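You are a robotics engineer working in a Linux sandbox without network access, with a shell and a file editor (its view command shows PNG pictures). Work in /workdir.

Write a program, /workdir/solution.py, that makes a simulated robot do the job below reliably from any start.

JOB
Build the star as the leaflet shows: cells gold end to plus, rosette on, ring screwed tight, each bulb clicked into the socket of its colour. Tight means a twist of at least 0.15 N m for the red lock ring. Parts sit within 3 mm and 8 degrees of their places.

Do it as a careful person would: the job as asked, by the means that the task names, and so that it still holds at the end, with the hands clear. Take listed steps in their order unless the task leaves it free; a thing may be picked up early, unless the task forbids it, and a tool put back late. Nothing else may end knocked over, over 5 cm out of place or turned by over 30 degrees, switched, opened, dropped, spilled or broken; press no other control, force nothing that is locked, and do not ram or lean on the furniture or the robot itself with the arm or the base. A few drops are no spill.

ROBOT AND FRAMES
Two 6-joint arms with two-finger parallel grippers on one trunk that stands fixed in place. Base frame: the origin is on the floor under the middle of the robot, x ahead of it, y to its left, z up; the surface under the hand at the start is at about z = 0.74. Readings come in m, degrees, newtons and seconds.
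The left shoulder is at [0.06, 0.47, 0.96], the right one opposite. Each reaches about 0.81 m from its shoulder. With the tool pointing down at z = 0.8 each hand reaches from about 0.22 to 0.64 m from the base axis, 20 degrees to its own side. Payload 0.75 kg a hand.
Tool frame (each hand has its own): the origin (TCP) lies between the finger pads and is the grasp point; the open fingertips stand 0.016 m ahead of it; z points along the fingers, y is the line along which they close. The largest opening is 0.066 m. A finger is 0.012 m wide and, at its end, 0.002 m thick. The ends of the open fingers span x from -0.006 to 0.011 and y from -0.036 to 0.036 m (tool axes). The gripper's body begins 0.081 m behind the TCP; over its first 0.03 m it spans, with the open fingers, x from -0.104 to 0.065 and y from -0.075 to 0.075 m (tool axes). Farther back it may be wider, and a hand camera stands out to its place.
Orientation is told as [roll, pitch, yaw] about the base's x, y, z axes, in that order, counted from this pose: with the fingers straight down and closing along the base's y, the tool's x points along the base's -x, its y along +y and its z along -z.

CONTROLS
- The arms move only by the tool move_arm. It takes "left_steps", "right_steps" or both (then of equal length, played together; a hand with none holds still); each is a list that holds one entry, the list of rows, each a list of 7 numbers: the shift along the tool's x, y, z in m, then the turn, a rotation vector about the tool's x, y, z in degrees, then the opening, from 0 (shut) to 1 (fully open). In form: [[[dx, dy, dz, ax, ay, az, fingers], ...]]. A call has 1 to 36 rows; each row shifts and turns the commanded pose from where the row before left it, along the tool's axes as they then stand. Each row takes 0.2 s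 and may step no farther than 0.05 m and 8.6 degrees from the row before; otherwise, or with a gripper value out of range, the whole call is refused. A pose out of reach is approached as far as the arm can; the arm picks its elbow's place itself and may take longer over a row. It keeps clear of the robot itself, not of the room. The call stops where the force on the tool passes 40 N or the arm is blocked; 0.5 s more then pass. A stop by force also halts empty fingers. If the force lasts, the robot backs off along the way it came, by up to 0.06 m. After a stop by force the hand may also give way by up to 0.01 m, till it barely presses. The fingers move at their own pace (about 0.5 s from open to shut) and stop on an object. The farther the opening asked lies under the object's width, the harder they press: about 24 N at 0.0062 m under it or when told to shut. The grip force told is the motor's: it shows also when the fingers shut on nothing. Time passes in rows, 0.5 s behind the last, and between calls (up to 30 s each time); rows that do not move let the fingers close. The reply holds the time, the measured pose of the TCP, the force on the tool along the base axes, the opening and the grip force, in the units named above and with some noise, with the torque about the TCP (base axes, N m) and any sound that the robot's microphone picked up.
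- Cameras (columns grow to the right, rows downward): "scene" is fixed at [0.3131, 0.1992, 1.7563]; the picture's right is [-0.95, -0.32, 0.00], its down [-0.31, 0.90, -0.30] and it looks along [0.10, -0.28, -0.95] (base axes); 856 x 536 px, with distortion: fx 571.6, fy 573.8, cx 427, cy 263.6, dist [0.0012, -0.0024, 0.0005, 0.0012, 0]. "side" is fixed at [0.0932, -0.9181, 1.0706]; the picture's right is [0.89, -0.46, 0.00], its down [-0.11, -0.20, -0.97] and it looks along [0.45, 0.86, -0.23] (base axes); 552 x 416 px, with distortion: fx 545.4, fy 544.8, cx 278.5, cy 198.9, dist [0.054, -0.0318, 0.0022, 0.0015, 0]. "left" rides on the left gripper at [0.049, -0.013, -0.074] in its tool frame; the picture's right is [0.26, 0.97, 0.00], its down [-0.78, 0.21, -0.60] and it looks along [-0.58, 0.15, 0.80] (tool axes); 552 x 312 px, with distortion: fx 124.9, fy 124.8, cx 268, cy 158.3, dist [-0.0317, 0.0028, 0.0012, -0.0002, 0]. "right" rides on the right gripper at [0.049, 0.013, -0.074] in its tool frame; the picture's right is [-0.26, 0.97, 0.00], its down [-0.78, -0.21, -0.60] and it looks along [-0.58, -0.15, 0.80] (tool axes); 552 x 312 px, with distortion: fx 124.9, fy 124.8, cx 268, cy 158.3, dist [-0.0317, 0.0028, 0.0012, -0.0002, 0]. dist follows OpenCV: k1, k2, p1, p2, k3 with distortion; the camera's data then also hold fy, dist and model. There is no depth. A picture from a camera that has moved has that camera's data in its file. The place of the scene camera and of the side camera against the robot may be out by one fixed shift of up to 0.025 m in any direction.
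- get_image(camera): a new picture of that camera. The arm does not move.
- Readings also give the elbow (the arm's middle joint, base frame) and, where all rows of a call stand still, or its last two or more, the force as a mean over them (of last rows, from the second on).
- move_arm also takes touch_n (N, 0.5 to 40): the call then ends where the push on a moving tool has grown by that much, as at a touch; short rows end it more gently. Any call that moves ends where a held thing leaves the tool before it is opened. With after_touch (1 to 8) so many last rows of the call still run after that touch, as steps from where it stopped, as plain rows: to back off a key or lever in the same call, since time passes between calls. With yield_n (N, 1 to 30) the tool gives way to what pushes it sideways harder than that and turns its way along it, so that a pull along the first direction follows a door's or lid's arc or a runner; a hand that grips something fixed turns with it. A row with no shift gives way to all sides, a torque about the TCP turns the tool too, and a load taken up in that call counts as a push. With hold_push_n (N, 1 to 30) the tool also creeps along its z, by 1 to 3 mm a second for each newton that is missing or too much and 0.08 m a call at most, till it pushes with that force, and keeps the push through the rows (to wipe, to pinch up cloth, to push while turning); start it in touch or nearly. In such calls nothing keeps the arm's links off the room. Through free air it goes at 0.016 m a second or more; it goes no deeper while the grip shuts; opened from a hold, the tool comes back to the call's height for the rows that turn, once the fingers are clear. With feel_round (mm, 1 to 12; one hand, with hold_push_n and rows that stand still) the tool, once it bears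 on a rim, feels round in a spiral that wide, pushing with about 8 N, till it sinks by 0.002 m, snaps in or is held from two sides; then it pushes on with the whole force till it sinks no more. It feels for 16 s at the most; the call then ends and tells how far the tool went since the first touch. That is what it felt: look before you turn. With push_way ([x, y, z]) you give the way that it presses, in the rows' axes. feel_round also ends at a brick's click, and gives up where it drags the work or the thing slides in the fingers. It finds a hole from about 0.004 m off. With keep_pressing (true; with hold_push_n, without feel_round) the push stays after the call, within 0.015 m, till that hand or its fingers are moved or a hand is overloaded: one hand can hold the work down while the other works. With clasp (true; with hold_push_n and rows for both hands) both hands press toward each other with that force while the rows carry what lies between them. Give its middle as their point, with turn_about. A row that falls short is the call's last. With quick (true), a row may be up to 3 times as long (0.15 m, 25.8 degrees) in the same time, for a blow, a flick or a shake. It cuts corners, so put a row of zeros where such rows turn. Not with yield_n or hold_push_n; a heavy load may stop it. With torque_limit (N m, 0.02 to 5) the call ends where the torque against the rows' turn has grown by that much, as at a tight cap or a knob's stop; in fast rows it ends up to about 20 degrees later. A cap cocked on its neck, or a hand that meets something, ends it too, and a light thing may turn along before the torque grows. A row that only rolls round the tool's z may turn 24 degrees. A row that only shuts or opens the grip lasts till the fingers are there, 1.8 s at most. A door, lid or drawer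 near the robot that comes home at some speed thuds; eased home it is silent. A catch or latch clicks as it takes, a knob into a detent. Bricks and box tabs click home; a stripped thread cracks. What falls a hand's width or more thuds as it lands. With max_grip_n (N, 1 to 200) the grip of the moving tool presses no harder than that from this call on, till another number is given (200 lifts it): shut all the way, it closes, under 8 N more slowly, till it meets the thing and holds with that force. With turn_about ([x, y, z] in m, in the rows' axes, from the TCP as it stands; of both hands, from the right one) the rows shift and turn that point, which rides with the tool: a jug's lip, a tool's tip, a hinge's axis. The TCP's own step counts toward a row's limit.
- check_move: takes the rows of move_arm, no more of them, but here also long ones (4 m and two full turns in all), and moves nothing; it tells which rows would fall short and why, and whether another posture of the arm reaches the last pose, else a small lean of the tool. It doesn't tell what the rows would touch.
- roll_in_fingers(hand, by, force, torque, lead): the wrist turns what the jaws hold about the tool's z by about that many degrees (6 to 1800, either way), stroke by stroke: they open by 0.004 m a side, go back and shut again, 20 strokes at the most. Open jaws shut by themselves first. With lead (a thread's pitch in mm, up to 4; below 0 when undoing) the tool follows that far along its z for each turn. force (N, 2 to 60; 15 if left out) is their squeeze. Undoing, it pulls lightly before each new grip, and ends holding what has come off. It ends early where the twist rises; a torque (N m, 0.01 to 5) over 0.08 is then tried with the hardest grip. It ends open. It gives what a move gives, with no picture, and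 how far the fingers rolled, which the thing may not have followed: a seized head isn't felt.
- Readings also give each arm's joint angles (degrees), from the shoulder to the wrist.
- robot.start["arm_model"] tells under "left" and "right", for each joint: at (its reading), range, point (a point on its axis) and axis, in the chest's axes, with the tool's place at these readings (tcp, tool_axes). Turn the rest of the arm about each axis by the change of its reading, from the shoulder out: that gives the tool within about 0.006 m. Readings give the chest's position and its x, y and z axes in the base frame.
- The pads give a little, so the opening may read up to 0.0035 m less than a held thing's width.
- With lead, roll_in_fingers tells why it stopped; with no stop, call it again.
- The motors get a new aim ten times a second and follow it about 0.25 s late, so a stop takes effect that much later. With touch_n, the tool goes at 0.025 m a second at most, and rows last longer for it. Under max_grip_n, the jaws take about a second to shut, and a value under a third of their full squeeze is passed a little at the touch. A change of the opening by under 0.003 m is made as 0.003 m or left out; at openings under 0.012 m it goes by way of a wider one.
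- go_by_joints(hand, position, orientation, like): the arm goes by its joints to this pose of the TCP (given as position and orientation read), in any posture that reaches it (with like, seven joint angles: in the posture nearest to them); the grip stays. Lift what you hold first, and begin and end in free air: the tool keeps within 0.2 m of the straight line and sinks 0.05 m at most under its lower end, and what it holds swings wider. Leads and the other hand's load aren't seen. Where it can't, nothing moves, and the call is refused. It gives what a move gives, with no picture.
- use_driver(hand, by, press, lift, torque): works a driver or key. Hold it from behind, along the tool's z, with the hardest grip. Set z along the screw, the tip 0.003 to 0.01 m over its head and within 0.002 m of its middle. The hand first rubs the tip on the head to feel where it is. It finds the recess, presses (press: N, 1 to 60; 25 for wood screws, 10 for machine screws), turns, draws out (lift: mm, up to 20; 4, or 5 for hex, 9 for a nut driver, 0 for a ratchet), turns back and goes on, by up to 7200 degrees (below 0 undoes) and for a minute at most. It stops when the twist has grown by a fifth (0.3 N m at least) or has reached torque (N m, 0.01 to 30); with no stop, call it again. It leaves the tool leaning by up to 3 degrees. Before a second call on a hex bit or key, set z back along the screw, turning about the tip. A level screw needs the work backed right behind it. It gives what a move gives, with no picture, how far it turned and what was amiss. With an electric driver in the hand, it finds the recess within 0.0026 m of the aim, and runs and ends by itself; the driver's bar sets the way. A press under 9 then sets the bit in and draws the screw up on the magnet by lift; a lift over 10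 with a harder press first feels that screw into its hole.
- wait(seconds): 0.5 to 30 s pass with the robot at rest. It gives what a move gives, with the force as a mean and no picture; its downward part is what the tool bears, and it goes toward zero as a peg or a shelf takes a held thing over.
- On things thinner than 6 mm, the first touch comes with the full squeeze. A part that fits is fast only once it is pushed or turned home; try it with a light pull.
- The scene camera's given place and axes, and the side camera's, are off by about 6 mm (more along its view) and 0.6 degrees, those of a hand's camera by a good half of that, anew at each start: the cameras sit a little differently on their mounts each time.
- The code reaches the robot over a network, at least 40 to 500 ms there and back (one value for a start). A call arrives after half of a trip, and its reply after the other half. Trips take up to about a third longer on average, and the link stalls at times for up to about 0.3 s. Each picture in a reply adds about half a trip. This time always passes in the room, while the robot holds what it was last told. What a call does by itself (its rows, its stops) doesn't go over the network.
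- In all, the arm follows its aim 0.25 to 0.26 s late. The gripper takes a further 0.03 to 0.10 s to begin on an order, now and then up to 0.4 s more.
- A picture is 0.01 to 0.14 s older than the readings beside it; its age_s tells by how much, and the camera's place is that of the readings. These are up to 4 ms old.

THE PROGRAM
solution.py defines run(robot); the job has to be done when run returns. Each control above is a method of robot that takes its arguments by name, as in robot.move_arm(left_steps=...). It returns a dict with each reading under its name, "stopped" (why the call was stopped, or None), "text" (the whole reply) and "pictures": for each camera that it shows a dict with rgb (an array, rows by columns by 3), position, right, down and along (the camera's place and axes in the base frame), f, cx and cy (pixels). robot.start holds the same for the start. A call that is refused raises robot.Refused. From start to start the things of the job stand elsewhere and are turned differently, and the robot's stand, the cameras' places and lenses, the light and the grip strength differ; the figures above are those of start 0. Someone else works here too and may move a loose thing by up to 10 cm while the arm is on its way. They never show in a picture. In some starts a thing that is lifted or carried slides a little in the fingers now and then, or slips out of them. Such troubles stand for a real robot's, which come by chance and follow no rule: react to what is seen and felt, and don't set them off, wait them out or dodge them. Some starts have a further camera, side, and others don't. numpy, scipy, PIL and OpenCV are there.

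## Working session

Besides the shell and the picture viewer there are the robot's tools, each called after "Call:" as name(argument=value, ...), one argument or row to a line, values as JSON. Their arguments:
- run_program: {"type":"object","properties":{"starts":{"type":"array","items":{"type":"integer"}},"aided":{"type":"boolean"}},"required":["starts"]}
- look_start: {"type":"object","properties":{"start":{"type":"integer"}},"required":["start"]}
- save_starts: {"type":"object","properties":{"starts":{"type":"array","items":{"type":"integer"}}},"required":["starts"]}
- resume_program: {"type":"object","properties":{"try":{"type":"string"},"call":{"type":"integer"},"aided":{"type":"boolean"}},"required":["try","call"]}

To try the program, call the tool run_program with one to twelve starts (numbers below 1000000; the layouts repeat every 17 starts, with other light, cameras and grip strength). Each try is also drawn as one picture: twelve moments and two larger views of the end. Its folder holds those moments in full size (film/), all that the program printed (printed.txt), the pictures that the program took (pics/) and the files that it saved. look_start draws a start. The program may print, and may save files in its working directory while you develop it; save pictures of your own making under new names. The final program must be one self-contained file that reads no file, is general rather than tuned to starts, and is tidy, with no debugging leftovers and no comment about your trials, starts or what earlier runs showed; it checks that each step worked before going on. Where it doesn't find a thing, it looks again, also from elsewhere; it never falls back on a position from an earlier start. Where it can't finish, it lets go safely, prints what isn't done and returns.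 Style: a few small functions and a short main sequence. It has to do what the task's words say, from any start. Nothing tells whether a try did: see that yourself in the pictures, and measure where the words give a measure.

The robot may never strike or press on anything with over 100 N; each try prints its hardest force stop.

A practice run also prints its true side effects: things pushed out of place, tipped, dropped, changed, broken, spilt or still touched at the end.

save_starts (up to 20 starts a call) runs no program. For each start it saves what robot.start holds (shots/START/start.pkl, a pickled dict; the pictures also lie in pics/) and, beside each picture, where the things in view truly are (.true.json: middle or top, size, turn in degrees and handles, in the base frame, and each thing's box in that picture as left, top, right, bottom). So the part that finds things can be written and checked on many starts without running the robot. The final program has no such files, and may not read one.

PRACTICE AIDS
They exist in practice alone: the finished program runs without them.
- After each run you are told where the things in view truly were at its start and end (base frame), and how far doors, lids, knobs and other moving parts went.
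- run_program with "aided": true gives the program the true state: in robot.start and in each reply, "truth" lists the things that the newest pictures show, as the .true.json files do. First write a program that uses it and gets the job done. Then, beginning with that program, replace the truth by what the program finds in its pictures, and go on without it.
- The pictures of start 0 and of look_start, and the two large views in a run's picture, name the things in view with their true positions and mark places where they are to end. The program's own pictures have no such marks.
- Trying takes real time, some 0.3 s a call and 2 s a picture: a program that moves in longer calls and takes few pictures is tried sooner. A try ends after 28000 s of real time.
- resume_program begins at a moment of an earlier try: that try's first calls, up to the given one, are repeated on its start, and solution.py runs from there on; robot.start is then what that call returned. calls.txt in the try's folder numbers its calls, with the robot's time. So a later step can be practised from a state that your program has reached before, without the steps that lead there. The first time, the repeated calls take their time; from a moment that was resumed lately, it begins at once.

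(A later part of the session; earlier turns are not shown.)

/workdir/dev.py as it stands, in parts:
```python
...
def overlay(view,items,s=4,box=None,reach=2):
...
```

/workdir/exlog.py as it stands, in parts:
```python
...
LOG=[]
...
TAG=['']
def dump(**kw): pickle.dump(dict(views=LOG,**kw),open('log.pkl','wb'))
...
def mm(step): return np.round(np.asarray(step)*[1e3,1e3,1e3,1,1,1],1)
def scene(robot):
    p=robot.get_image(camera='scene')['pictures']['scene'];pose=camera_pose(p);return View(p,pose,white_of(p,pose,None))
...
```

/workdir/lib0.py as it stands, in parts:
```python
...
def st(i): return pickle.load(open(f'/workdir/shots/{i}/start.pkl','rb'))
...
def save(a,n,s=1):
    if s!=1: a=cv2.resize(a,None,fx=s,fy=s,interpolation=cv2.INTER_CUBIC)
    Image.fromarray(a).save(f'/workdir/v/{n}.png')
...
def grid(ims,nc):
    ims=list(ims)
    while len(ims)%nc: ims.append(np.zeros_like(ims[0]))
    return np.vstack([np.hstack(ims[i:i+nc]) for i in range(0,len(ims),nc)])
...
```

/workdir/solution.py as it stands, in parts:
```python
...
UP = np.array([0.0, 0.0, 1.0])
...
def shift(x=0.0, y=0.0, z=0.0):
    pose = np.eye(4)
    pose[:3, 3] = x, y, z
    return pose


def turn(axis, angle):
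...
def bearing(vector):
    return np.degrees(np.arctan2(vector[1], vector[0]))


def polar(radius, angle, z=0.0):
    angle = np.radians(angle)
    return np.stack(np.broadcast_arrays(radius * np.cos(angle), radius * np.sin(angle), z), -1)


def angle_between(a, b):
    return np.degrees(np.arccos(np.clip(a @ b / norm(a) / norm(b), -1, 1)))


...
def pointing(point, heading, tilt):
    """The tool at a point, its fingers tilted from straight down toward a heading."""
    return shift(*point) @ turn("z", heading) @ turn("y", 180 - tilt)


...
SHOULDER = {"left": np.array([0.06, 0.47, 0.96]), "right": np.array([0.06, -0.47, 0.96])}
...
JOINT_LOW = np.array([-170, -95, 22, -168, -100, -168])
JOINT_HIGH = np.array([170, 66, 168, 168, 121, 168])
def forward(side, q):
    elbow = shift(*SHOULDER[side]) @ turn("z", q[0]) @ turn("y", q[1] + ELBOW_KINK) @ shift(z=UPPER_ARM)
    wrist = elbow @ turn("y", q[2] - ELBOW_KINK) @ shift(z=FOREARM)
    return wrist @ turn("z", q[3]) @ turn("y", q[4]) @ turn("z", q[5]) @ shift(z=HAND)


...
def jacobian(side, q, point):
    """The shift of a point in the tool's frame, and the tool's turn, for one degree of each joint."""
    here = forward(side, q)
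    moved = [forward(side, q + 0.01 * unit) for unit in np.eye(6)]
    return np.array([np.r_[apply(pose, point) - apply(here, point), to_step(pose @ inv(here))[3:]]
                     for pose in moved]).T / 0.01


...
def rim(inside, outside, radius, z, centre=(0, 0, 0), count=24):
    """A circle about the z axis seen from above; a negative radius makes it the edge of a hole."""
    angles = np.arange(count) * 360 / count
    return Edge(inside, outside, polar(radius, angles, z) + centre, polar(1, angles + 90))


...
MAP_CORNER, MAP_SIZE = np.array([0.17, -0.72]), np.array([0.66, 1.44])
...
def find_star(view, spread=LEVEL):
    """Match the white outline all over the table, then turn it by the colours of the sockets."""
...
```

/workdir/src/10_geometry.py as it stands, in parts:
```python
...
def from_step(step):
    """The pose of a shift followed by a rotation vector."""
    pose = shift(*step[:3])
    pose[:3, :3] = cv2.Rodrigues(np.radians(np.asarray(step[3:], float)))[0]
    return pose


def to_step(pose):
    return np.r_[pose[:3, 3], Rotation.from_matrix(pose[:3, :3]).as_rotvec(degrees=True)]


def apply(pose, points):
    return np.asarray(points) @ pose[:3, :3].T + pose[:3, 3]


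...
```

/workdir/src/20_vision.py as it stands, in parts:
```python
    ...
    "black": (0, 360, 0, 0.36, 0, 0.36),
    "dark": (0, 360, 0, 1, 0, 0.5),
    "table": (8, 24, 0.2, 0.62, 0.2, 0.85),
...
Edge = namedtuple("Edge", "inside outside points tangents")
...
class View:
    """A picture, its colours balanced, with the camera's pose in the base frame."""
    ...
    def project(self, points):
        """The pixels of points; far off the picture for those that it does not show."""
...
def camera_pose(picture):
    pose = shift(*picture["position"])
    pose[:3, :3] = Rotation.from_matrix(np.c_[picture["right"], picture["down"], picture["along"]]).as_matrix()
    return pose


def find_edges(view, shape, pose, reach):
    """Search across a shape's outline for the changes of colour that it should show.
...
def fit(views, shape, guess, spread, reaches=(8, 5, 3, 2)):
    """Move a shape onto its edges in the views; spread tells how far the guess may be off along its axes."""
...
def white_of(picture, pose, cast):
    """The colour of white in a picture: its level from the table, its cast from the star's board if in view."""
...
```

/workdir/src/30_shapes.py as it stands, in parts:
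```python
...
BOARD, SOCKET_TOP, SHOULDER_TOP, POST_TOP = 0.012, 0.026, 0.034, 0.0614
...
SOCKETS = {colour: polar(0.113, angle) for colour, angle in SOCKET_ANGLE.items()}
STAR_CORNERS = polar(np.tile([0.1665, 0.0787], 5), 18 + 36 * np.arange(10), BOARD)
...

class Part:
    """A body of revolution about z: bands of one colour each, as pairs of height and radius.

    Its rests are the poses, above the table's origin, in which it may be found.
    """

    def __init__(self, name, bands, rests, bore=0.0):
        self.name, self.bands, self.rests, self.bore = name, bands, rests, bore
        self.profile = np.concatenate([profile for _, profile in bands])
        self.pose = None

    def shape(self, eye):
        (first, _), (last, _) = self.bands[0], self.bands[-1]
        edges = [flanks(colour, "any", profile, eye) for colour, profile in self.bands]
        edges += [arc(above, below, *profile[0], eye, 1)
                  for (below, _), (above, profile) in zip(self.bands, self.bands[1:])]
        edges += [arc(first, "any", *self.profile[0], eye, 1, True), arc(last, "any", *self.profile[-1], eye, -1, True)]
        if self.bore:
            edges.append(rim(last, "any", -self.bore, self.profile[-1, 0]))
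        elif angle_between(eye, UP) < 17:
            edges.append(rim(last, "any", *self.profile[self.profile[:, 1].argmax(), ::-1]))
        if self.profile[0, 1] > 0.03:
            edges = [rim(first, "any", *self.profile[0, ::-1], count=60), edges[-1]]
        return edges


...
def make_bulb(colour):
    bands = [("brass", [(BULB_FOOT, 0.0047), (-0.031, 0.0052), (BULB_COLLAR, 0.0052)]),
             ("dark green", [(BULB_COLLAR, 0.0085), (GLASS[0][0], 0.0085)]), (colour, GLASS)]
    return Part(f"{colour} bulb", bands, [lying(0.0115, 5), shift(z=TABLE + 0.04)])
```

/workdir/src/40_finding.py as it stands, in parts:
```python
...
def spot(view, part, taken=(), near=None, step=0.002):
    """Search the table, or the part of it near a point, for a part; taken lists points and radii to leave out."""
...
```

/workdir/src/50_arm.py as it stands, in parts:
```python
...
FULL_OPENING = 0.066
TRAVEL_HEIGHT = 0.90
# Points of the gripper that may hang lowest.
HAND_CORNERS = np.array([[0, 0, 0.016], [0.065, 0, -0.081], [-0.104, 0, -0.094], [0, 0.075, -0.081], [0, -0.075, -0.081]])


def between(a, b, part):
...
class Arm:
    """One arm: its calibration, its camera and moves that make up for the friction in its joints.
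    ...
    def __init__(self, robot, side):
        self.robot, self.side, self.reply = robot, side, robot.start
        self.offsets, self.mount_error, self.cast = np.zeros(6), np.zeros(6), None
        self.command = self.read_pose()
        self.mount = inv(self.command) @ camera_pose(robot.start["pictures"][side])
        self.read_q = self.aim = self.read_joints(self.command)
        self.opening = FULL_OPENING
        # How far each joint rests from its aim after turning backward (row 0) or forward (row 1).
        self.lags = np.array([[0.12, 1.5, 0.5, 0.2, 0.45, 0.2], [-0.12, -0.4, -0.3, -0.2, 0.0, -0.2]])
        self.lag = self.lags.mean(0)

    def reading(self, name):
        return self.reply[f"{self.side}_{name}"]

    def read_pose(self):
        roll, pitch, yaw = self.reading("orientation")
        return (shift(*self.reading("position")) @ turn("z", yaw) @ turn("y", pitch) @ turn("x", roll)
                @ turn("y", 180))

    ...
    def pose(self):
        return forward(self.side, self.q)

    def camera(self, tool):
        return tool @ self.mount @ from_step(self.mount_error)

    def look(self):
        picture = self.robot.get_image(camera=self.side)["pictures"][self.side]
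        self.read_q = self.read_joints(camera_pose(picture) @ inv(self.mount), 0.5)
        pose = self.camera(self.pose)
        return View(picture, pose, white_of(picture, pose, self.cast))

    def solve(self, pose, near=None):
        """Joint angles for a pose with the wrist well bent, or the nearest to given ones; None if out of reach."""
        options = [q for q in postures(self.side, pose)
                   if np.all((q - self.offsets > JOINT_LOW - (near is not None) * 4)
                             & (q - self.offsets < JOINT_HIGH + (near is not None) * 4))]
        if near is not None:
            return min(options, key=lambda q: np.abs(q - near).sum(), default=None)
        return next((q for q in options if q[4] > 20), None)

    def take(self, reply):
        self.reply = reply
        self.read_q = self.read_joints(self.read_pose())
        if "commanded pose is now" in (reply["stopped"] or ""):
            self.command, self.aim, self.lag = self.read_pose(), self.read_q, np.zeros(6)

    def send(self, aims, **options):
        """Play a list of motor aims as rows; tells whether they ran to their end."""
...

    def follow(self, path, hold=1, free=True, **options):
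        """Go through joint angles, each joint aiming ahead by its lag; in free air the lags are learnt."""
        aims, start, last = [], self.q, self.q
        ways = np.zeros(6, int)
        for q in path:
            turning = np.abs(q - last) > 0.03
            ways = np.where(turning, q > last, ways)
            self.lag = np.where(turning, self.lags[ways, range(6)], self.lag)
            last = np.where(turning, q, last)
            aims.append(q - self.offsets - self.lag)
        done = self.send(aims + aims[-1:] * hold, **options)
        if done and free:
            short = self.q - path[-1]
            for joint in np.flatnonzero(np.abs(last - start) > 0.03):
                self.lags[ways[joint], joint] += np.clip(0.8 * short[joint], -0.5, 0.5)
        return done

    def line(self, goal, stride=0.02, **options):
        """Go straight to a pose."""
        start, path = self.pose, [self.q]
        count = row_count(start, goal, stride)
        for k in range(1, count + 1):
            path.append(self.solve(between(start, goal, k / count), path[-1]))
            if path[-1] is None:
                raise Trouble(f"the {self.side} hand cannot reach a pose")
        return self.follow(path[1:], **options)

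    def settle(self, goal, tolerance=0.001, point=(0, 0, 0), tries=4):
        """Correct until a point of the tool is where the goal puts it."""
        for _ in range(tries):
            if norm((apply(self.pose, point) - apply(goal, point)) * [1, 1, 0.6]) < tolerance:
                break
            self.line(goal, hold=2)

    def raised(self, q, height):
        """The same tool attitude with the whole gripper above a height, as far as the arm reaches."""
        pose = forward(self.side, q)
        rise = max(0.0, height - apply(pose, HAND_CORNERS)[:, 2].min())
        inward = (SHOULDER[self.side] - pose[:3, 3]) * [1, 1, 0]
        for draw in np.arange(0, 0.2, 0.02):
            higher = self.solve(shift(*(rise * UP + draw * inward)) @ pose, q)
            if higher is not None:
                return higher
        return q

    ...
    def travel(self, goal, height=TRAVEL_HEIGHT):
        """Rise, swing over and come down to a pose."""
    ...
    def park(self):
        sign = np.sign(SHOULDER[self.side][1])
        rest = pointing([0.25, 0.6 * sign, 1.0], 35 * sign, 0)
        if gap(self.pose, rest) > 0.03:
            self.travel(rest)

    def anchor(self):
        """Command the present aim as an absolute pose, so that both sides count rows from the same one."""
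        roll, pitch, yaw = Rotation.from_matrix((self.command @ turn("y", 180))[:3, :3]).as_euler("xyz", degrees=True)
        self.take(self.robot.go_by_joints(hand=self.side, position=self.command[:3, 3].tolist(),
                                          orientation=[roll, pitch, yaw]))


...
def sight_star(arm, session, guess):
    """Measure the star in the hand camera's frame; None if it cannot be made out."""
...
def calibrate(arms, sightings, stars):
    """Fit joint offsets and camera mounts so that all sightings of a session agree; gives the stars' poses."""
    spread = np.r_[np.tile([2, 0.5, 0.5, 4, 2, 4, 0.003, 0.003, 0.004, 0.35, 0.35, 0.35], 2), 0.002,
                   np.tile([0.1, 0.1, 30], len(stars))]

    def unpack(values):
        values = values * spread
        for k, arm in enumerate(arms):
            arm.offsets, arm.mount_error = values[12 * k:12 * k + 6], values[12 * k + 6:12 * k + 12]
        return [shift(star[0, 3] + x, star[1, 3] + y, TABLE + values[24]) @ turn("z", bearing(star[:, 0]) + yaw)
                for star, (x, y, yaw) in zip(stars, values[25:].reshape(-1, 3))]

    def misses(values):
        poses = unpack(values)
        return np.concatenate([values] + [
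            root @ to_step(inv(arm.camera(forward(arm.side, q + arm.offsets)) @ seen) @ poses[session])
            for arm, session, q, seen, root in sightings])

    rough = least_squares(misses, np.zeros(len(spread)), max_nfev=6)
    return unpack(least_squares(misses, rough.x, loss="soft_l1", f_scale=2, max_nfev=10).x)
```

View /workdir/v/a.png

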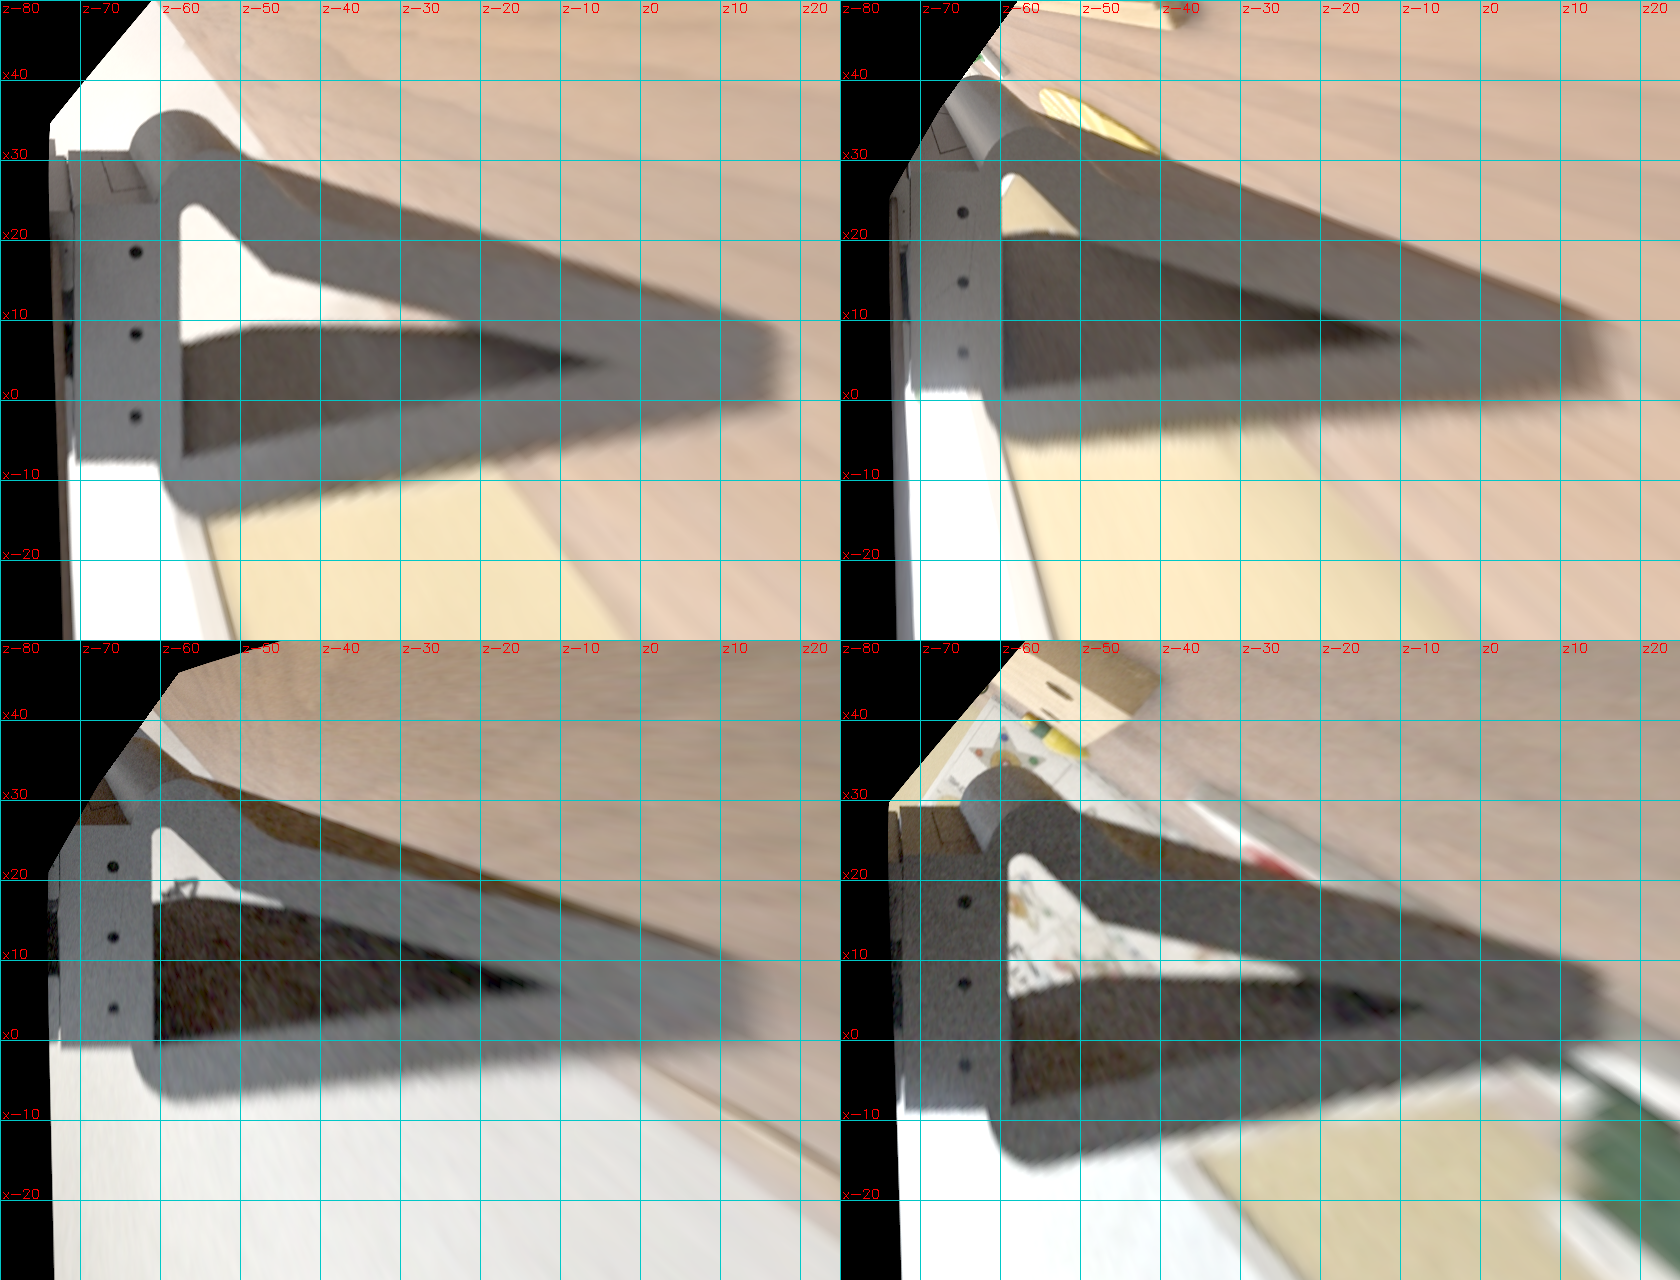

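```bash
cd /workdir && sed -i 's/    "dark": (0, 360, 0, 1, 0, 0.5),/    "dark": (0, 360, 0, 1, 0, 0.5),\n    "finger": (0, 360, 0, 1, 0, 0.36),/' src/20_vision.py && cat > fing.py <<'EOF'
from dev import *
class R: pass
Vs=[]
for s in range(34):
    r=R();r.start=st(s)
    for h in('left','right'):
        a=Arm(r,h);p=r.start['pictures'][h];w=white_of(p,camera_pose(p),None)
        Vs.append((h,View(p,a.mount,w),a.reading('opening')))
print(np.mean([v[2] for v in Vs]),np.std([v[2] for v in Vs]),np.std([to_step(v[1].pose) for v in Vs[::2]],0)*1e3)
# segments for +y finger: (x,y,z) mm ; finger lies to the left when going a->b for that finger
SEG=np.array([[[-.5,33,11],[-9,33,-50]],[[8,33,16],[2,33,16]],[[18,50,-28],[10,36,12]],[[18,33,-50],[23,33,-55]],[[24,33,-59.5],[21,33,-59.5]],[[-4.5,33,-63],[-4.5,33,-69]]],float)
N=[14,3,12,4,3,4]
def mkshape(SEG,flip):
    def sh(eye):
        out=[]
        for sg in(1,-1):
            for (a,b),n in zip(SEG*[1e-3,1e-3*sg,1e-3],N):
                out.append(Edge('finger','any',np.linspace(a,b,n),np.tile((b-a)*sg*flip,(n,1))))
        return out
    return sh
sp=(.004,.004,.004,.5,.5,.5)
for flip in(1,-1): print(flip,[fit([v[1]],mkshape(SEG,flip),np.eye(4),sp,(14,8,5,3,2)).count for v in Vs[:6]])
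flip=max((1,-1),key=lambda f:sum(fit([v[1]],mkshape(SEG,f),np.eye(4),sp,(14,8,5,3,2)).count for v in Vs[:6]))
P=[np.eye(4)]*len(Vs)
def fitcam(V,sh,reaches):
    # unknown expressed in the camera frame
    M=V.pose;W=View.__new__(View);W.__dict__.update(V.__dict__);W.pose=np.eye(4)
    shc=lambda eye:[Edge(e.inside,e.outside,apply(inv(M),e.points),e.tangents@M[:3,:3]) for e in sh(eye)]
    f=fit([W],shc,np.eye(4),(.003,.003,.005,.35,.35,.35),reaches)
    return M@f.pose@inv(M),f
for it in range(7):
    sh=mkshape(SEG,flip)
    F=[fitcam(v[1],sh,(16,10,6,4,3 if it<3 else 2)) for v in Vs];P=[f[0] for f in F]
    e=np.array([to_step(f[1].pose) for f in F])*[1e3,1e3,1e3,1,1,1]
    print(it,np.percentile([f[1].count for f in F],[0,10,50]),'L',e[::2].mean(0),'R',e[1::2].mean(0),'sd',e.std(0))
    O=[find_edges(v[1],sh,p,4 if it<3 else 2) for v,p in zip(Vs,P)]
    def res(x):
        S=SEG+x[:36].reshape(6,2,3);pts=np.concatenate([e.points for e in mkshape(S,flip)(0)])
        r=[((v[1].project(apply(p@from_step(x[36:]*[1e-3,1e-3,1e-3,1,1,1]),pts[o[3]]))-o[2][o[3]])*o[1][o[3]]).sum(1) for v,p,o in zip(Vs,P,O)]
        return np.concatenate(r+[x[:36]*.3,x[36:]*1e3])
    # remove the common shift from the poses first, so that the mean mount error is zero
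    m=np.array([to_step(p) for p in P]).mean(0)*[1,0,1,0,1,0];P=[p@inv(from_step(m)) for p in P]
    SEG=apply(from_step(m),SEG*1e-3)*1e3
    x=least_squares(res,np.zeros(42),loss='soft_l1',f_scale=.5,max_nfev=5).x;SEG=SEG+x[:36].reshape(6,2,3)
print(SEG.round(1).tolist(),flip,np.std(res(x*0)))
sh=mkshape(SEG,flip)
save(grid([overlay(v[1],[(sh,fitcam(v[1],sh,(16,10,6,4,2))[0])],2,(40,100,500,312)) for v in Vs[:6]],2),'a')
EOF
python3 fing.py
```

```text
0.06600588235294115 6.38987087717678e-05 [ 0.34  0.39  0.22 63.02 66.63 64.43]
1 [41, 44, 49, 49, 51, 55]
-1 [2, 2, 1, 3, 2, 2]
0 [31.  36.  41.5] L [-2.26 -0.61  1.54 -0.03  0.28  0.16] R [ 1.17 -0.01  1.42  0.02 -0.26 -0.24] sd [2.34 1.86 3.81 0.18 0.29 0.24]
1 [62.  66.7 71. ] L [-1.74 -0.54  0.26 -0.06  0.22  0.22] R [ 1.06 -0.03 -0.19 -0.05 -0.31 -0.23] sd [2.18 1.83 3.82 0.19 0.29 0.28]
2 [63.  66.7 70.5] L [-1.59 -0.52 -0.06 -0.06  0.09  0.15] R [ 0.91 -0.05 -0.47 -0.07 -0.19 -0.19] sd [2.1  1.87 3.84 0.16 0.17 0.23]
3 [67.  67.7 70. ] L [-1.61 -0.57 -0.03 -0.08  0.06  0.11] R [ 0.97 -0.08 -0.53 -0.1  -0.18 -0.13] sd [2.12 1.88 3.89 0.18 0.17 0.22]
4 [67. 69. 72.] L [-1.57 -0.55  0.07 -0.03  0.01  0.1 ] R [ 1.02 -0.07 -0.55 -0.09 -0.15 -0.08] sd [2.12 1.89 3.9  0.19 0.16 0.21]
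5 [66. 69. 71.] L [-1.53 -0.54  0.17 -0.   -0.03  0.11] R [ 0.99 -0.05 -0.43 -0.05 -0.12 -0.09] sd [2.11 1.91 3.9  0.18 0.14 0.22]
6 [66. 70. 73.] L [-1.47 -0.53  0.12 -0.01 -0.06  0.12] R [ 1.01 -0.05 -0.47 -0.05 -0.11 -0.06] sd [2.11 1.92 3.92 0.18 0.14 0.21]
[[[3.8, 29.8, 10.7], [-16.3, 35.1, -47.6]], [[7.2, 30.0, 8.7], [2.1, 30.1, 6.5]], [[19.4, 45.9, -27.5], [11.0, 30.7, 11.8]], [[16.7, 35.0, -48.8], [21.6, 35.6, -54.0]], [[22.9, 36.6, -55.2], [19.8, 36.9, -56.9]], [[-12.0, 36.5, -60.9], [-12.0, 36.5, -67.1]]] 1 0.34697868681284266
```

View /workdir/v/a.png

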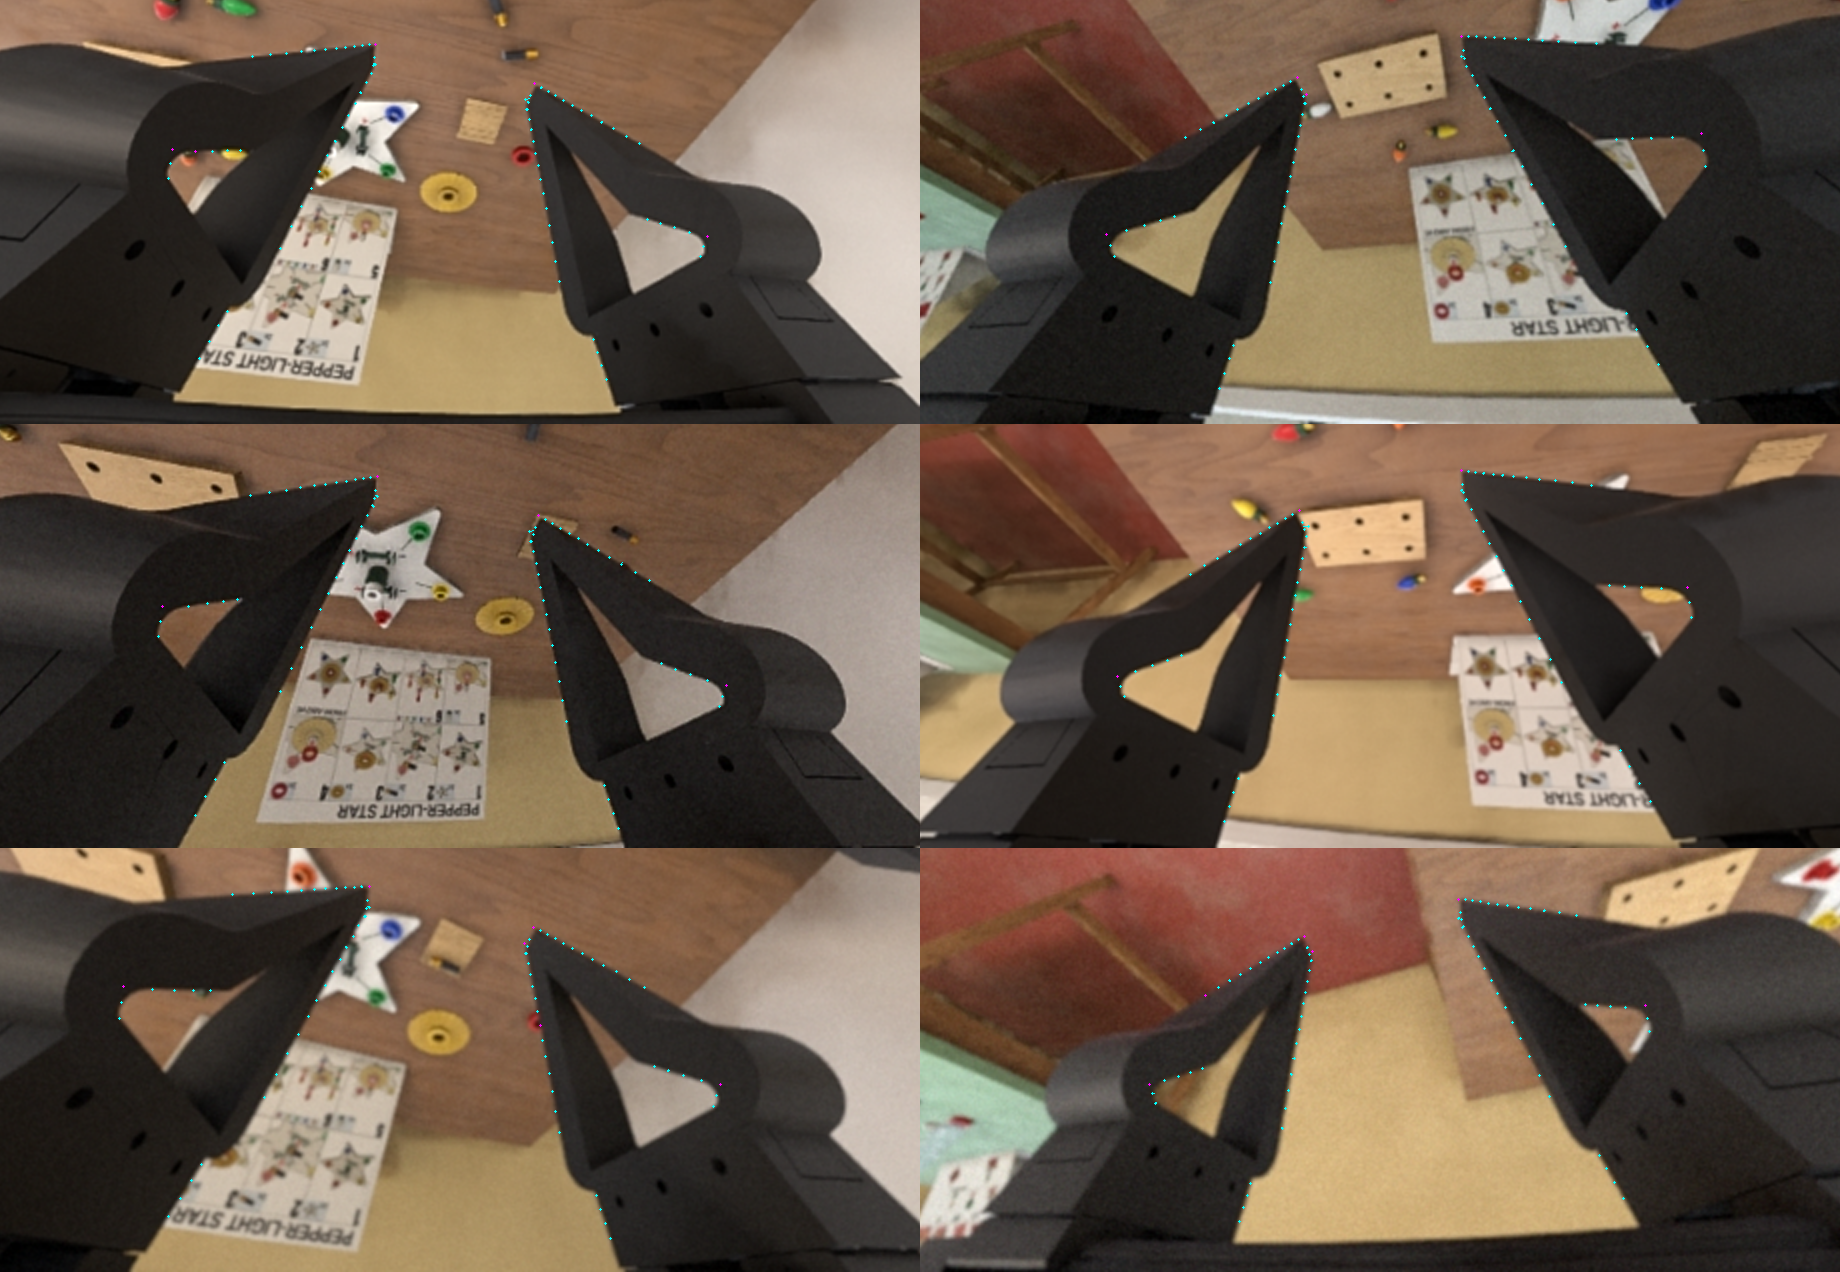

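```bash
cd /workdir
python3 - <<'EOF'
import numpy as np
S=np.array([[[3.8, 29.8, 10.7], [-16.3, 35.1, -47.6]], [[7.2, 30.0, 8.7], [2.1, 30.1, 6.5]], [[19.4, 45.9, -27.5], [11.0, 30.7, 11.8]], [[16.7, 35.0, -48.8], [21.6, 35.6, -54.0]], [[22.9, 36.6, -55.2], [19.8, 36.9, -56.9]], [[-12.0, 36.5, -60.9], [-12.0, 36.5, -67.1]]])
c=np.array([49,0,-74]);S=(S-c)*1.1+c;S[...,1]-=33
S[0,0]+=(S[0,1]-S[0,0])*.1;S[2,1]+=(S[2,0]-S[2,1])*.15;S[3,1]+=(S[3,0]-S[3,1])*.25
print(S.round(1).tolist())
EOF
python3 - <<'EOF'
p='/workdir/src/30_shapes.py';s=open(p).read()
s=s.replace('''class Part:''','''# Edges of a finger that its camera sees, in mm, with y counted from the tip's inner face.
FINGER_EDGES = np.array([[[-2.9, 0.4, 12.8], [-22.8, 5.6, -45.0]], [[3.0, 0.0, 17.0], [-2.6, 0.1, 14.6]],
                         [[16.4, 17.5, -22.9], [8.6, 3.3, 13.9]], [[13.5, 5.5, -46.3], [17.5, 6.0, -50.6]],
                         [[20.3, 7.3, -53.3], [16.9, 7.6, -55.2]], [[-18.1, 7.2, -59.6], [-18.1, 7.2, -66.4]]])


def finger_shape(opening):
    edges = []
    for side, (ends, count) in product((1, -1), zip(FINGER_EDGES, (14, 3, 12, 4, 3, 4))):
        a, b = (ends / 1000 + [0, opening / 2, 0]) * [1, side, 1]
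        edges.append(Edge("finger", "any", np.linspace(a, b, count), np.tile(side * (b - a), (count, 1))))
    return lambda eye: edges


def revolve(profile, centre=(0, 0, 0), step=0.0014):
    """Points all over a body of revolution and its top."""
    corners = np.r_[profile, [[profile[-1][0], 0]]]
    line = np.concatenate([np.linspace(a, b, int(norm(b - a) / step) + 2) for a, b in zip(corners, corners[1:])])
    return centre + np.concatenate([polar(radius, np.arange(0, 360, np.degrees(step / (radius + step))), z)
                                    for z, radius in line])


def block(xs, ys, zs, step):
    """Points all over the faces of a box."""
    points = np.stack(np.meshgrid(*[np.linspace(a, b, int((b - a) / step) + 2) for a, b in (xs, ys, zs)]), -1)
    points = points.reshape(-1, 3)
    return points[((points == points.min(0)) | (points == points.max(0))).any(1)]


def star_points():
    flat = block((-0.17, 0.17), (-0.17, 0.17), (BOARD, BOARD), 0.0014)
    outline = STAR_CORNERS[:, :2].astype(np.float32)
    board = flat[[cv2.pointPolygonTest(outline, (x, y), False) > 0 for x, y, _ in flat.tolist()]]
    clips = [block(sorted([0.016 * end, 0.03 * end]), (y - 0.01, y + 0.01), (0.026, 0.026), 0.0014)
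             for end, y in product((1, -1), (0.04, -0.04))]
    return np.concatenate([board, *clips, revolve([(SHOULDER_TOP, 0.0168)]), revolve([(POST_TOP, 0.013)])]
                          + [revolve([(0.014, 0.0165), (0.014, 0.011), (SOCKET_TOP, 0.011)], centre)
                             for centre in SOCKETS.values()])


def finger_points():
    """The outside of the finger at +y, with y counted from its tip's inner face."""
    points = []
    for back in np.r_[0:0.03:0.003, 0.03:0.1:0.007]:
        wide = min(back, 0.07)
        points.append(block((-0.002 - 0.33 * wide, 0.008 + 0.25 * wide), (0.09 * wide, 0.0025 + 0.39 * back),
                            (0.016 - back,) * 2, 0.005 + back / 5))
    return np.unique(np.concatenate(points), axis=0)


STAR_POINTS, FINGER_POINTS = star_points(), finger_points()
# The rail, the hand camera, the block opposite it and the wrist.
HAND_POINTS = np.concatenate([block((-0.035, 0.035), (-0.075, 0.075), (-0.12, -0.081), 0.016),
                              block((0.035, 0.064), (-0.028, 0.028), (-0.1, -0.071), 0.014),
                              block((-0.104, -0.035), (-0.03, 0.03), (-0.14, -0.092), 0.016),
                              block((-0.045, 0.045), (-0.04, 0.04), (-0.23, -0.12), 0.022)])


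class Part:''')
s=s.replace('''        self.pose = None
''','''        self.points = revolve(self.profile)
        self.pose = None
''')
s=s.replace('''        elif angle_between(eye, UP) < 17:
            edges.append(rim(last, "any", *self.profile[self.profile[:, 1].argmax(), ::-1]))
''','''        elif angle_between(eye, UP) < 25:
            edges = [edges[len(self.bands) - 1], rim(last, "any", *self.profile[self.profile[:, 1].argmax(), ::-1])]
''')
open(p,'w').write(s)

p='/workdir/src/50_arm.py';s=open(p).read()
s=s.replace('''        self.offsets, self.mount_error, self.cast = np.zeros(6), np.zeros(6), None
''','''        self.offsets, self.mount_error, self.cast = np.zeros(6), np.zeros(6), None
''')
a=s.index('        # How far each joint rests');b=s.index('    def reading')
s=s[:a]+'''        self.lags, self.ways = LAGS.copy(), np.zeros(6, int)

'''+s[b:]
s=s.replace('''TRAVEL_HEIGHT = 0.90
''','''TRAVEL_HEIGHT = 0.90
# How far each joint rests from its aim after turning backward (row 0) or forward (row 1), and its N m per degree.
LAGS = np.array([[0.12, 2.2, 0.9, 0.2, 0.35, 0.15], [-0.12, 0.0, -0.15, -0.18, -0.25, -0.15]])
STIFFNESS = np.array([0.75, 4.6, 4.0, 1.36, 0.65, 0.18])
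''')
s=s.replace('''            self.command, self.aim, self.lag = self.read_pose(), self.read_q, np.zeros(6)''','''            self.command, self.aim = self.read_pose(), self.read_q''')
a=s.index('    def follow');b=s.index('    def line')
s=s[:a]+'''    def follow(self, path, hold=1, free=True, **options):
        """Go through joint angles, each joint aiming ahead by its lag; in free air the lags are learnt."""
        aims, start, last, lag = [], self.q, self.q, self.read_q - self.aim
        for q in path:
            turning = np.abs(q - last) > 0.02
            self.ways = np.where(turning, q > last, self.ways)
            lag = np.where(turning, self.lags[self.ways, range(6)], lag)
            last = np.where(turning, q, last)
            aims.append(last - self.offsets - lag)
        done = self.send(aims + aims[-1:] * hold, **options)
        if done and free:
            short = np.clip(self.q - last, -0.8, 0.8) * (last != start)
            self.lags[self.ways, range(6)] += short
            self.lags[1 - self.ways, range(6)] += short * [0.6, 0.1, 0.4, 0.6, 0.5, 0.6]
            middle, band = (self.lags - LAGS).mean(0), LAGS[0] - LAGS[1]
            half = np.clip((self.lags[0] - self.lags[1]) / 2, 0.2 * band, 0.8 * band)
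            self.lags = LAGS.mean(0) + np.clip(middle, -1.2, 1.2) + [half, -half]
        return done

'''+s[b:]
a=s.index('    def settle');b=s.index('    def raised')
s=s[:a]+'''    def settle(self, goal, point=(0, 0, 0), tolerance=0.0005, tries=7):
        """Bring a point of the tool to where the goal puts it, sparing joints that would have to turn back."""
        allowed = np.array([tolerance, tolerance, 0.001 + tolerance, 1.2, 1.2, 1.2])
        for _ in range(tries):
            miss = np.r_[apply(goal, point) - apply(self.pose, point), to_step(goal @ inv(self.pose))[3:]] / allowed
            if np.abs(miss).max() < 1:
                break
            slopes, choices = jacobian(self.side, self.q, point) / allowed[:, None], []
            for used in list(product((0, 1), repeat=6))[1:]:
                some = slopes * used
                step = np.linalg.solve(some.T @ some + np.eye(6) / 4, some.T @ miss)
                doubt = used * np.where((step > 0) == self.ways, 0.02, 0.15 * (LAGS[0] - LAGS[1]))
                choices.append((norm(slopes @ step - miss)**2 + norm(slopes * doubt)**2, step))
            self.follow([self.q + min(choices, key=lambda choice: choice[0])[1]])

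    def press(self, force, point=(0, 0, 0), rows=6):
        """Wind the joints up until a point of the tool bears down with a force."""
        torques = np.degrees(jacobian(self.side, self.q, point)[:3].T @ (-force * UP))
        self.ways = np.where(np.abs(torques) > 0.2, torques > 0, self.ways)
        lag = np.where(np.abs(torques) > 0.2, self.lags[self.ways, range(6)], self.read_q - self.aim)
        aim = self.read_q - lag + torques / STIFFNESS
        return self.send([*np.linspace(self.aim, aim, rows + 1)[1:], aim])

'''+s[b:]
s=s.replace('''    def solve(self, pose, near=None):''','''    def find_mount(self):
        """Tell from the outline of the fingers how the camera truly sits on the hand."""
        view = self.look()
        view.pose = self.mount
        found = fit([view], finger_shape(self.reading("opening")), np.eye(4), (0.003, 0.003, 0.004, 0.3, 0.3, 0.3),
                    (16, 10, 6, 4, 2))
        self.mount_error = to_step(inv(self.mount) @ inv(found.pose) @ self.mount)
        return found.count > 45

    def solve(self, pose, near=None):''')
s=s.replace('''    spread = np.r_[np.tile([2, 0.5, 0.5, 4, 2, 4, 0.003, 0.003, 0.004, 0.35, 0.35, 0.35], 2), 0.002,
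                   np.tile([0.1, 0.1, 30], len(stars))]
''','''    spread = np.r_[np.tile([2, 0.5, 0.5, 4, 2, 4, 0.0005, 0.0005, 0.0007, 0.2, 0.2, 0.2], 2), 0.002,
                   np.tile([0.1, 0.1, 30], len(stars))]
    mounts = [arm.mount_error for arm in arms]
''')
s=s.replace('''values[12 * k:12 * k + 6], values[12 * k + 6:12 * k + 12]''','''values[12 * k:12 * k + 6], mounts[k] + values[12 * k + 6:12 * k + 12]''')
open(p,'w').write(s)
EOF
cat > src/60_planning.py <<'EOF'


# ---------------------------------------------------------------- planning

GRID = 0.002
PAD = 0.003
Grasp = namedtuple("Grasp", "cost arm tool width")


def cell_of(points):
    index = np.round((points[..., :2] - MAP_CORNER) / GRID).astype(int)
    return tuple(np.clip(index[..., k], 0, round(MAP_SIZE[k] / GRID) - 1) for k in (0, 1))


def widen(heights, margin):
    return cv2.dilate(heights, cv2.getStructuringElement(cv2.MORPH_ELLIPSE, (2 * round(margin / GRID) + 1,) * 2))


class Relief:
    """The heights of everything on the table, to tell where a hand has room."""

    def __init__(self, ground, clouds):
        self.heights = ground.copy()
        for points in clouds:
            np.maximum.at(self.heights, cell_of(points), points[:, 2].astype(np.float32))
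        self.widened = [widen(self.heights, margin) for margin in (0.002, 0.006, 0.012)]

    def crowding(self, tool, opening):
        """0 where the hand has ample room, 1 or 2 where it has less and None where it does not fit."""
        finger = FINGER_POINTS + [0, opening / 2, 0]
        fingers, body = apply(tool, np.r_[finger, finger * [1, -1, 1]]), apply(tool, HAND_POINTS)

        def room(points, level):
            return (points[:, 2] - self.widened[level][cell_of(points)]).min()

        if room(fingers, 0) < 0.0005 or room(body, 1) < 0.004:
            return None
        return int(room(fingers, 1) < 0.0005) + int(room(body, 2) < 0.009)


def strain(arm, tool):
    """How near a pose is to the arm's limits, and None if it is beyond them."""
    q = arm.solve(tool)
    if q is None or arm.solve(shift(z=0.03) @ tool, q) is None:
        return None
    spare = np.minimum(q - arm.offsets - JOINT_LOW, JOINT_HIGH - q + arm.offsets)
    return (np.maximum(0, 1 - spare / [10, 12, 20, 25, 10, 25])**2).sum() + max(0, 1 - (q[4] - 20) / 15)**2
EOF
cat > e5.py <<'EOF'
def snap(robot,tag,cams=('side',)):
    for c in cams:
        try: LOG.append(dict(h=c,pic=robot.get_image(camera=c)['pictures'][c],tag=tag))
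        except robot.Refused: pass
def err(a,T,pt=(0,0,0)): return np.round((apply(a.pose,pt)-apply(T,pt))*1e3,1)
def heard(a): return [l for l in a.reply['text'].split('\n') if not l.startswith(('left','right','chest','time'))]
def run(robot):
  try:
    arms=[Arm(robot,s) for s in('left','right')]
    for a in arms:
        a.park();a.anchor();TAG[0]='fingers';print(a.find_mount(),mm(a.mount_error))
        for o in(.046,.026,.012,.066): a.fingers(o);a.look()
    TAG[0]='cal'
    v=scene(robot);star=find_star(v).pose
    S=[]
    for a in arms:
        hd=bearing(star[:3,3]-SHOULDER[a.side])
        for dh,tilt,roll,z in((0,25,0,.93),(35,35,0,.88),(30,10,-60,.9),(0,0,0,.87),(-30,10,60,.9),(-35,35,0,.88)):
            for back in np.arange(-.02,.3,.02):
                T=pointing(star[:3,3]*[1,1,0]-polar(back,hd,-z),hd+dh,tilt)@turn('z',roll)
                if a.solve(T) is not None: break
            else: continue
            a.travel(T,.85);s=sight_star(a,0,star)
            if s: S.append(s)
        a.park()
    star=calibrate(arms,S,[star])[0]
    for a in arms: print(a.side,a.offsets,mm(a.mount_error),a.lags.round(2).tolist())
    print('star',star[:3,3]*1e3,bearing(star[:,0]),np.std([mm(to_step(inv(s.arm.camera(forward(s.arm.side,s.read_q+s.arm.offsets))@s.seen)@star)) for s in S],0))
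    v=scene(robot);f=fit([v],star_shape,find_star(v).pose,(.02,.02,.02,.6,.6,2));v.pose=star@inv(f.pose)@v.pose
    taken=[(apply(star,c),.022) for c in SOCKETS.values()]+[(star[:3,3],.07)]
    parts=[make_bulb(c) for c in ['white',*SOCKETS]]
    for p in parts: f=spot(v,p,taken);p.pose=f and f.pose
    for a in arms: a.anchor()
    pickle.dump(dict(n=robot._n,star=star,parts={p.name:p.pose for p in parts},arms=[{k:x for k,x in a.__dict__.items() if k not in('robot','reply')} for a in arms]),open('state.pkl','wb'))
    print(robot._n)
  finally: dump()
EOF
cat src/[0-9]*.py exlog.py e5.py > solution.py; time python3 -c "
from dev import *
print(len(STAR_POINTS),len(FINGER_POINTS),len(HAND_POINTS))"
```

```text
[[[-2.9, 0.4, 12.8], [-22.8, 5.6, -45.0]], [[3.0, 0.0, 17.0], [-2.6, 0.1, 14.6]], [[16.4, 17.5, -22.8], [8.6, 3.3, 13.9]], [[13.5, 5.5, -46.3], [17.5, 6.0, -50.6]], [[20.3, 7.3, -53.3], [16.9, 7.6, -55.2]], [[-18.1, 7.2, -59.6], [-18.1, 7.2, -66.4]]]
47699 204 536
real	0m0.718s
user	0m0.812s
sys	0m0.101s
```

Call:
run_program(
  starts=[3,19],
  aided=true,
)

```text
start 3: the program ran to its end; ended at 96 s after 52 calls; force stops 0; side effects: none; picture: runs/010_start3/film.png
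truly, at the start (base frame, m): star frame middle [0.461, -0.05, 0.771], turned 173.0 degrees; gold rosette middle [0.699, 0.26, 0.746], turned 61.0 degrees; green bulb middle [0.358, -0.336, 0.751], turned 20.0 degrees; white bulb middle [0.655, -0.263, 0.751], turned -73.0 degrees; red bulb middle [0.318, -0.426, 0.751], turned -65.0 degrees; orange bulb middle [0.635, -0.356, 0.751], turned -164.0 degrees; blue bulb middle [0.472, -0.518, 0.751], turned 113.0 degrees; yellow bulb middle [0.419, -0.352, 0.751], turned 169.0 degrees; penlight cell middle [0.363, 0.227, 0.747], turned 113.0 degrees; penlight cell middle [0.457, 0.185, 0.753], turned -122.0 degrees; red lock ring middle [0.504, 0.316, 0.746], turned 176.0 degrees; bulb holder middle [0.51, -0.35, 0.749], turned -90.0 degrees; cell rest middle [0.437, 0.197, 0.744], turned -122.0 degrees
truly, at the end (base frame, m): star frame middle [0.461, -0.05, 0.771], turned 173.0 degrees; gold rosette middle [0.699, 0.26, 0.746], turned 61.0 degrees; green bulb middle [0.358, -0.336, 0.751], turned 20.0 degrees; white bulb middle [0.655, -0.263, 0.751], turned -73.0 degrees; red bulb middle [0.318, -0.426, 0.751], turned -65.0 degrees; orange bulb middle [0.635, -0.356, 0.751], turned -164.0 degrees; blue bulb middle [0.472, -0.518, 0.751], turned 113.0 degrees; yellow bulb middle [0.419, -0.352, 0.751], turned 169.0 degrees; penlight cell middle [0.363, 0.227, 0.747], turned 113.0 degrees; penlight cell middle [0.457, 0.185, 0.753], turned -122.0 degrees; red lock ring middle [0.504, 0.316, 0.746], turned 176.0 degrees; bulb holder middle [0.51, -0.35, 0.749], turned -90.0 degrees
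True [ 0.9  1.8 -3.7  0.1  0.1 -0.2]
True [-0.9  1.4  1.3  0.   0.3  0.1]
left [ 0.76 -0.15 -0.07 -1.23  1.98  3.3 ] [ 0.7  1.9 -3.8  0.1  0.1 -0.2] [[-0.04, 2.22, 0.33, 0.5, 0.44, 0.09], [-0.4, 1.34, -0.26, 0.0, 0.2, -0.16]]
right [ 1.06  0.08  0.33 -2.23 -0.66 -1.03] [-0.7  1.5  0.8  0.   0.3  0.1] [[0.42, 2.19, 0.51, 0.2, 0.0, 0.54], [0.07, 0.7, -0.14, -0.26, -0.58, 0.06]]
star [460.68 -36.12 738.5 ] 173.40533927551934 [0.27 0.24 0.24 0.09 0.08 0.06]
53

start 19: the program ran to its end; ended at 97 s after 52 calls; force stops 0; side effects: none; picture: runs/010_start19/film.png
truly, at the start (base frame, m): star frame middle [0.528, -0.041, 0.771], turned 180.0 degrees; gold rosette middle [0.661, 0.192, 0.746], turned -178.0 degrees; green bulb middle [0.599, -0.23, 0.751], turned 163.0 degrees; white bulb middle [0.677, -0.239, 0.751], turned 96.0 degrees; red bulb middle [0.328, -0.367, 0.751], turned -58.0 degrees; orange bulb middle [0.395, -0.236, 0.751], turned -145.0 degrees; blue bulb middle [0.298, -0.248, 0.751], turned 14.0 degrees; yellow bulb middle [0.634, -0.343, 0.751], turned -95.0 degrees; penlight cell middle [0.28, 0.167, 0.747], turned -33.0 degrees; penlight cell middle [0.496, 0.155, 0.753], turned -98.0 degrees; red lock ring middle [0.562, 0.36, 0.746], turned -111.0 degrees; cell rest middle [0.473, 0.159, 0.744], turned -98.0 degrees; bulb holder middle [0.51, -0.35, 0.749], turned -90.0 degrees
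truly, at the end (base frame, m): star frame middle [0.528, -0.041, 0.771], turned 180.0 degrees; gold rosette middle [0.661, 0.192, 0.746], turned -178.0 degrees; green bulb middle [0.599, -0.23, 0.751], turned 163.0 degrees; white bulb middle [0.677, -0.239, 0.751], turned 96.0 degrees; red bulb middle [0.328, -0.367, 0.751], turned -58.0 degrees; orange bulb middle [0.395, -0.236, 0.751], turned -145.0 degrees; blue bulb middle [0.298, -0.248, 0.751], turned 14.0 degrees; yellow bulb middle [0.634, -0.343, 0.751], turned -95.0 degrees; penlight cell middle [0.28, 0.167, 0.747], turned -33.0 degrees; penlight cell middle [0.496, 0.155, 0.753], turned -98.0 degrees; red lock ring middle [0.562, 0.36, 0.746], turned -111.0 degrees; bulb holder middle [0.51, -0.35, 0.749], turned -90.0 degrees
True [ 2.4  1.5 -7.4  0.   0.3  0.1]
True [0.8 0.6 3.4 0.2 0.2 0.1]
left [ 1.85 -0.23  0.07 -4.33  0.58 -1.76] [ 2.5  1.6 -7.8 -0.   0.4  0.1] [[-0.16, 2.29, 0.4, 0.53, 0.42, -0.33], [-0.45, 1.21, -0.02, 0.05, 0.1, -0.49]]
right [-0.93 -0.23 -0.11  2.81 -0.13  1.43] [0.7 0.6 2.4 0.3 0.2 0.1] [[0.06, 2.26, 0.48, 0.52, 0.24, 0.21], [-0.14, 0.31, -0.38, 0.12, -0.17, -0.21]]
star [531.03 -26.6  739.42] 179.7070798746077 [0.22 0.43 0.31 0.16 0.12 0.07]
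53
```

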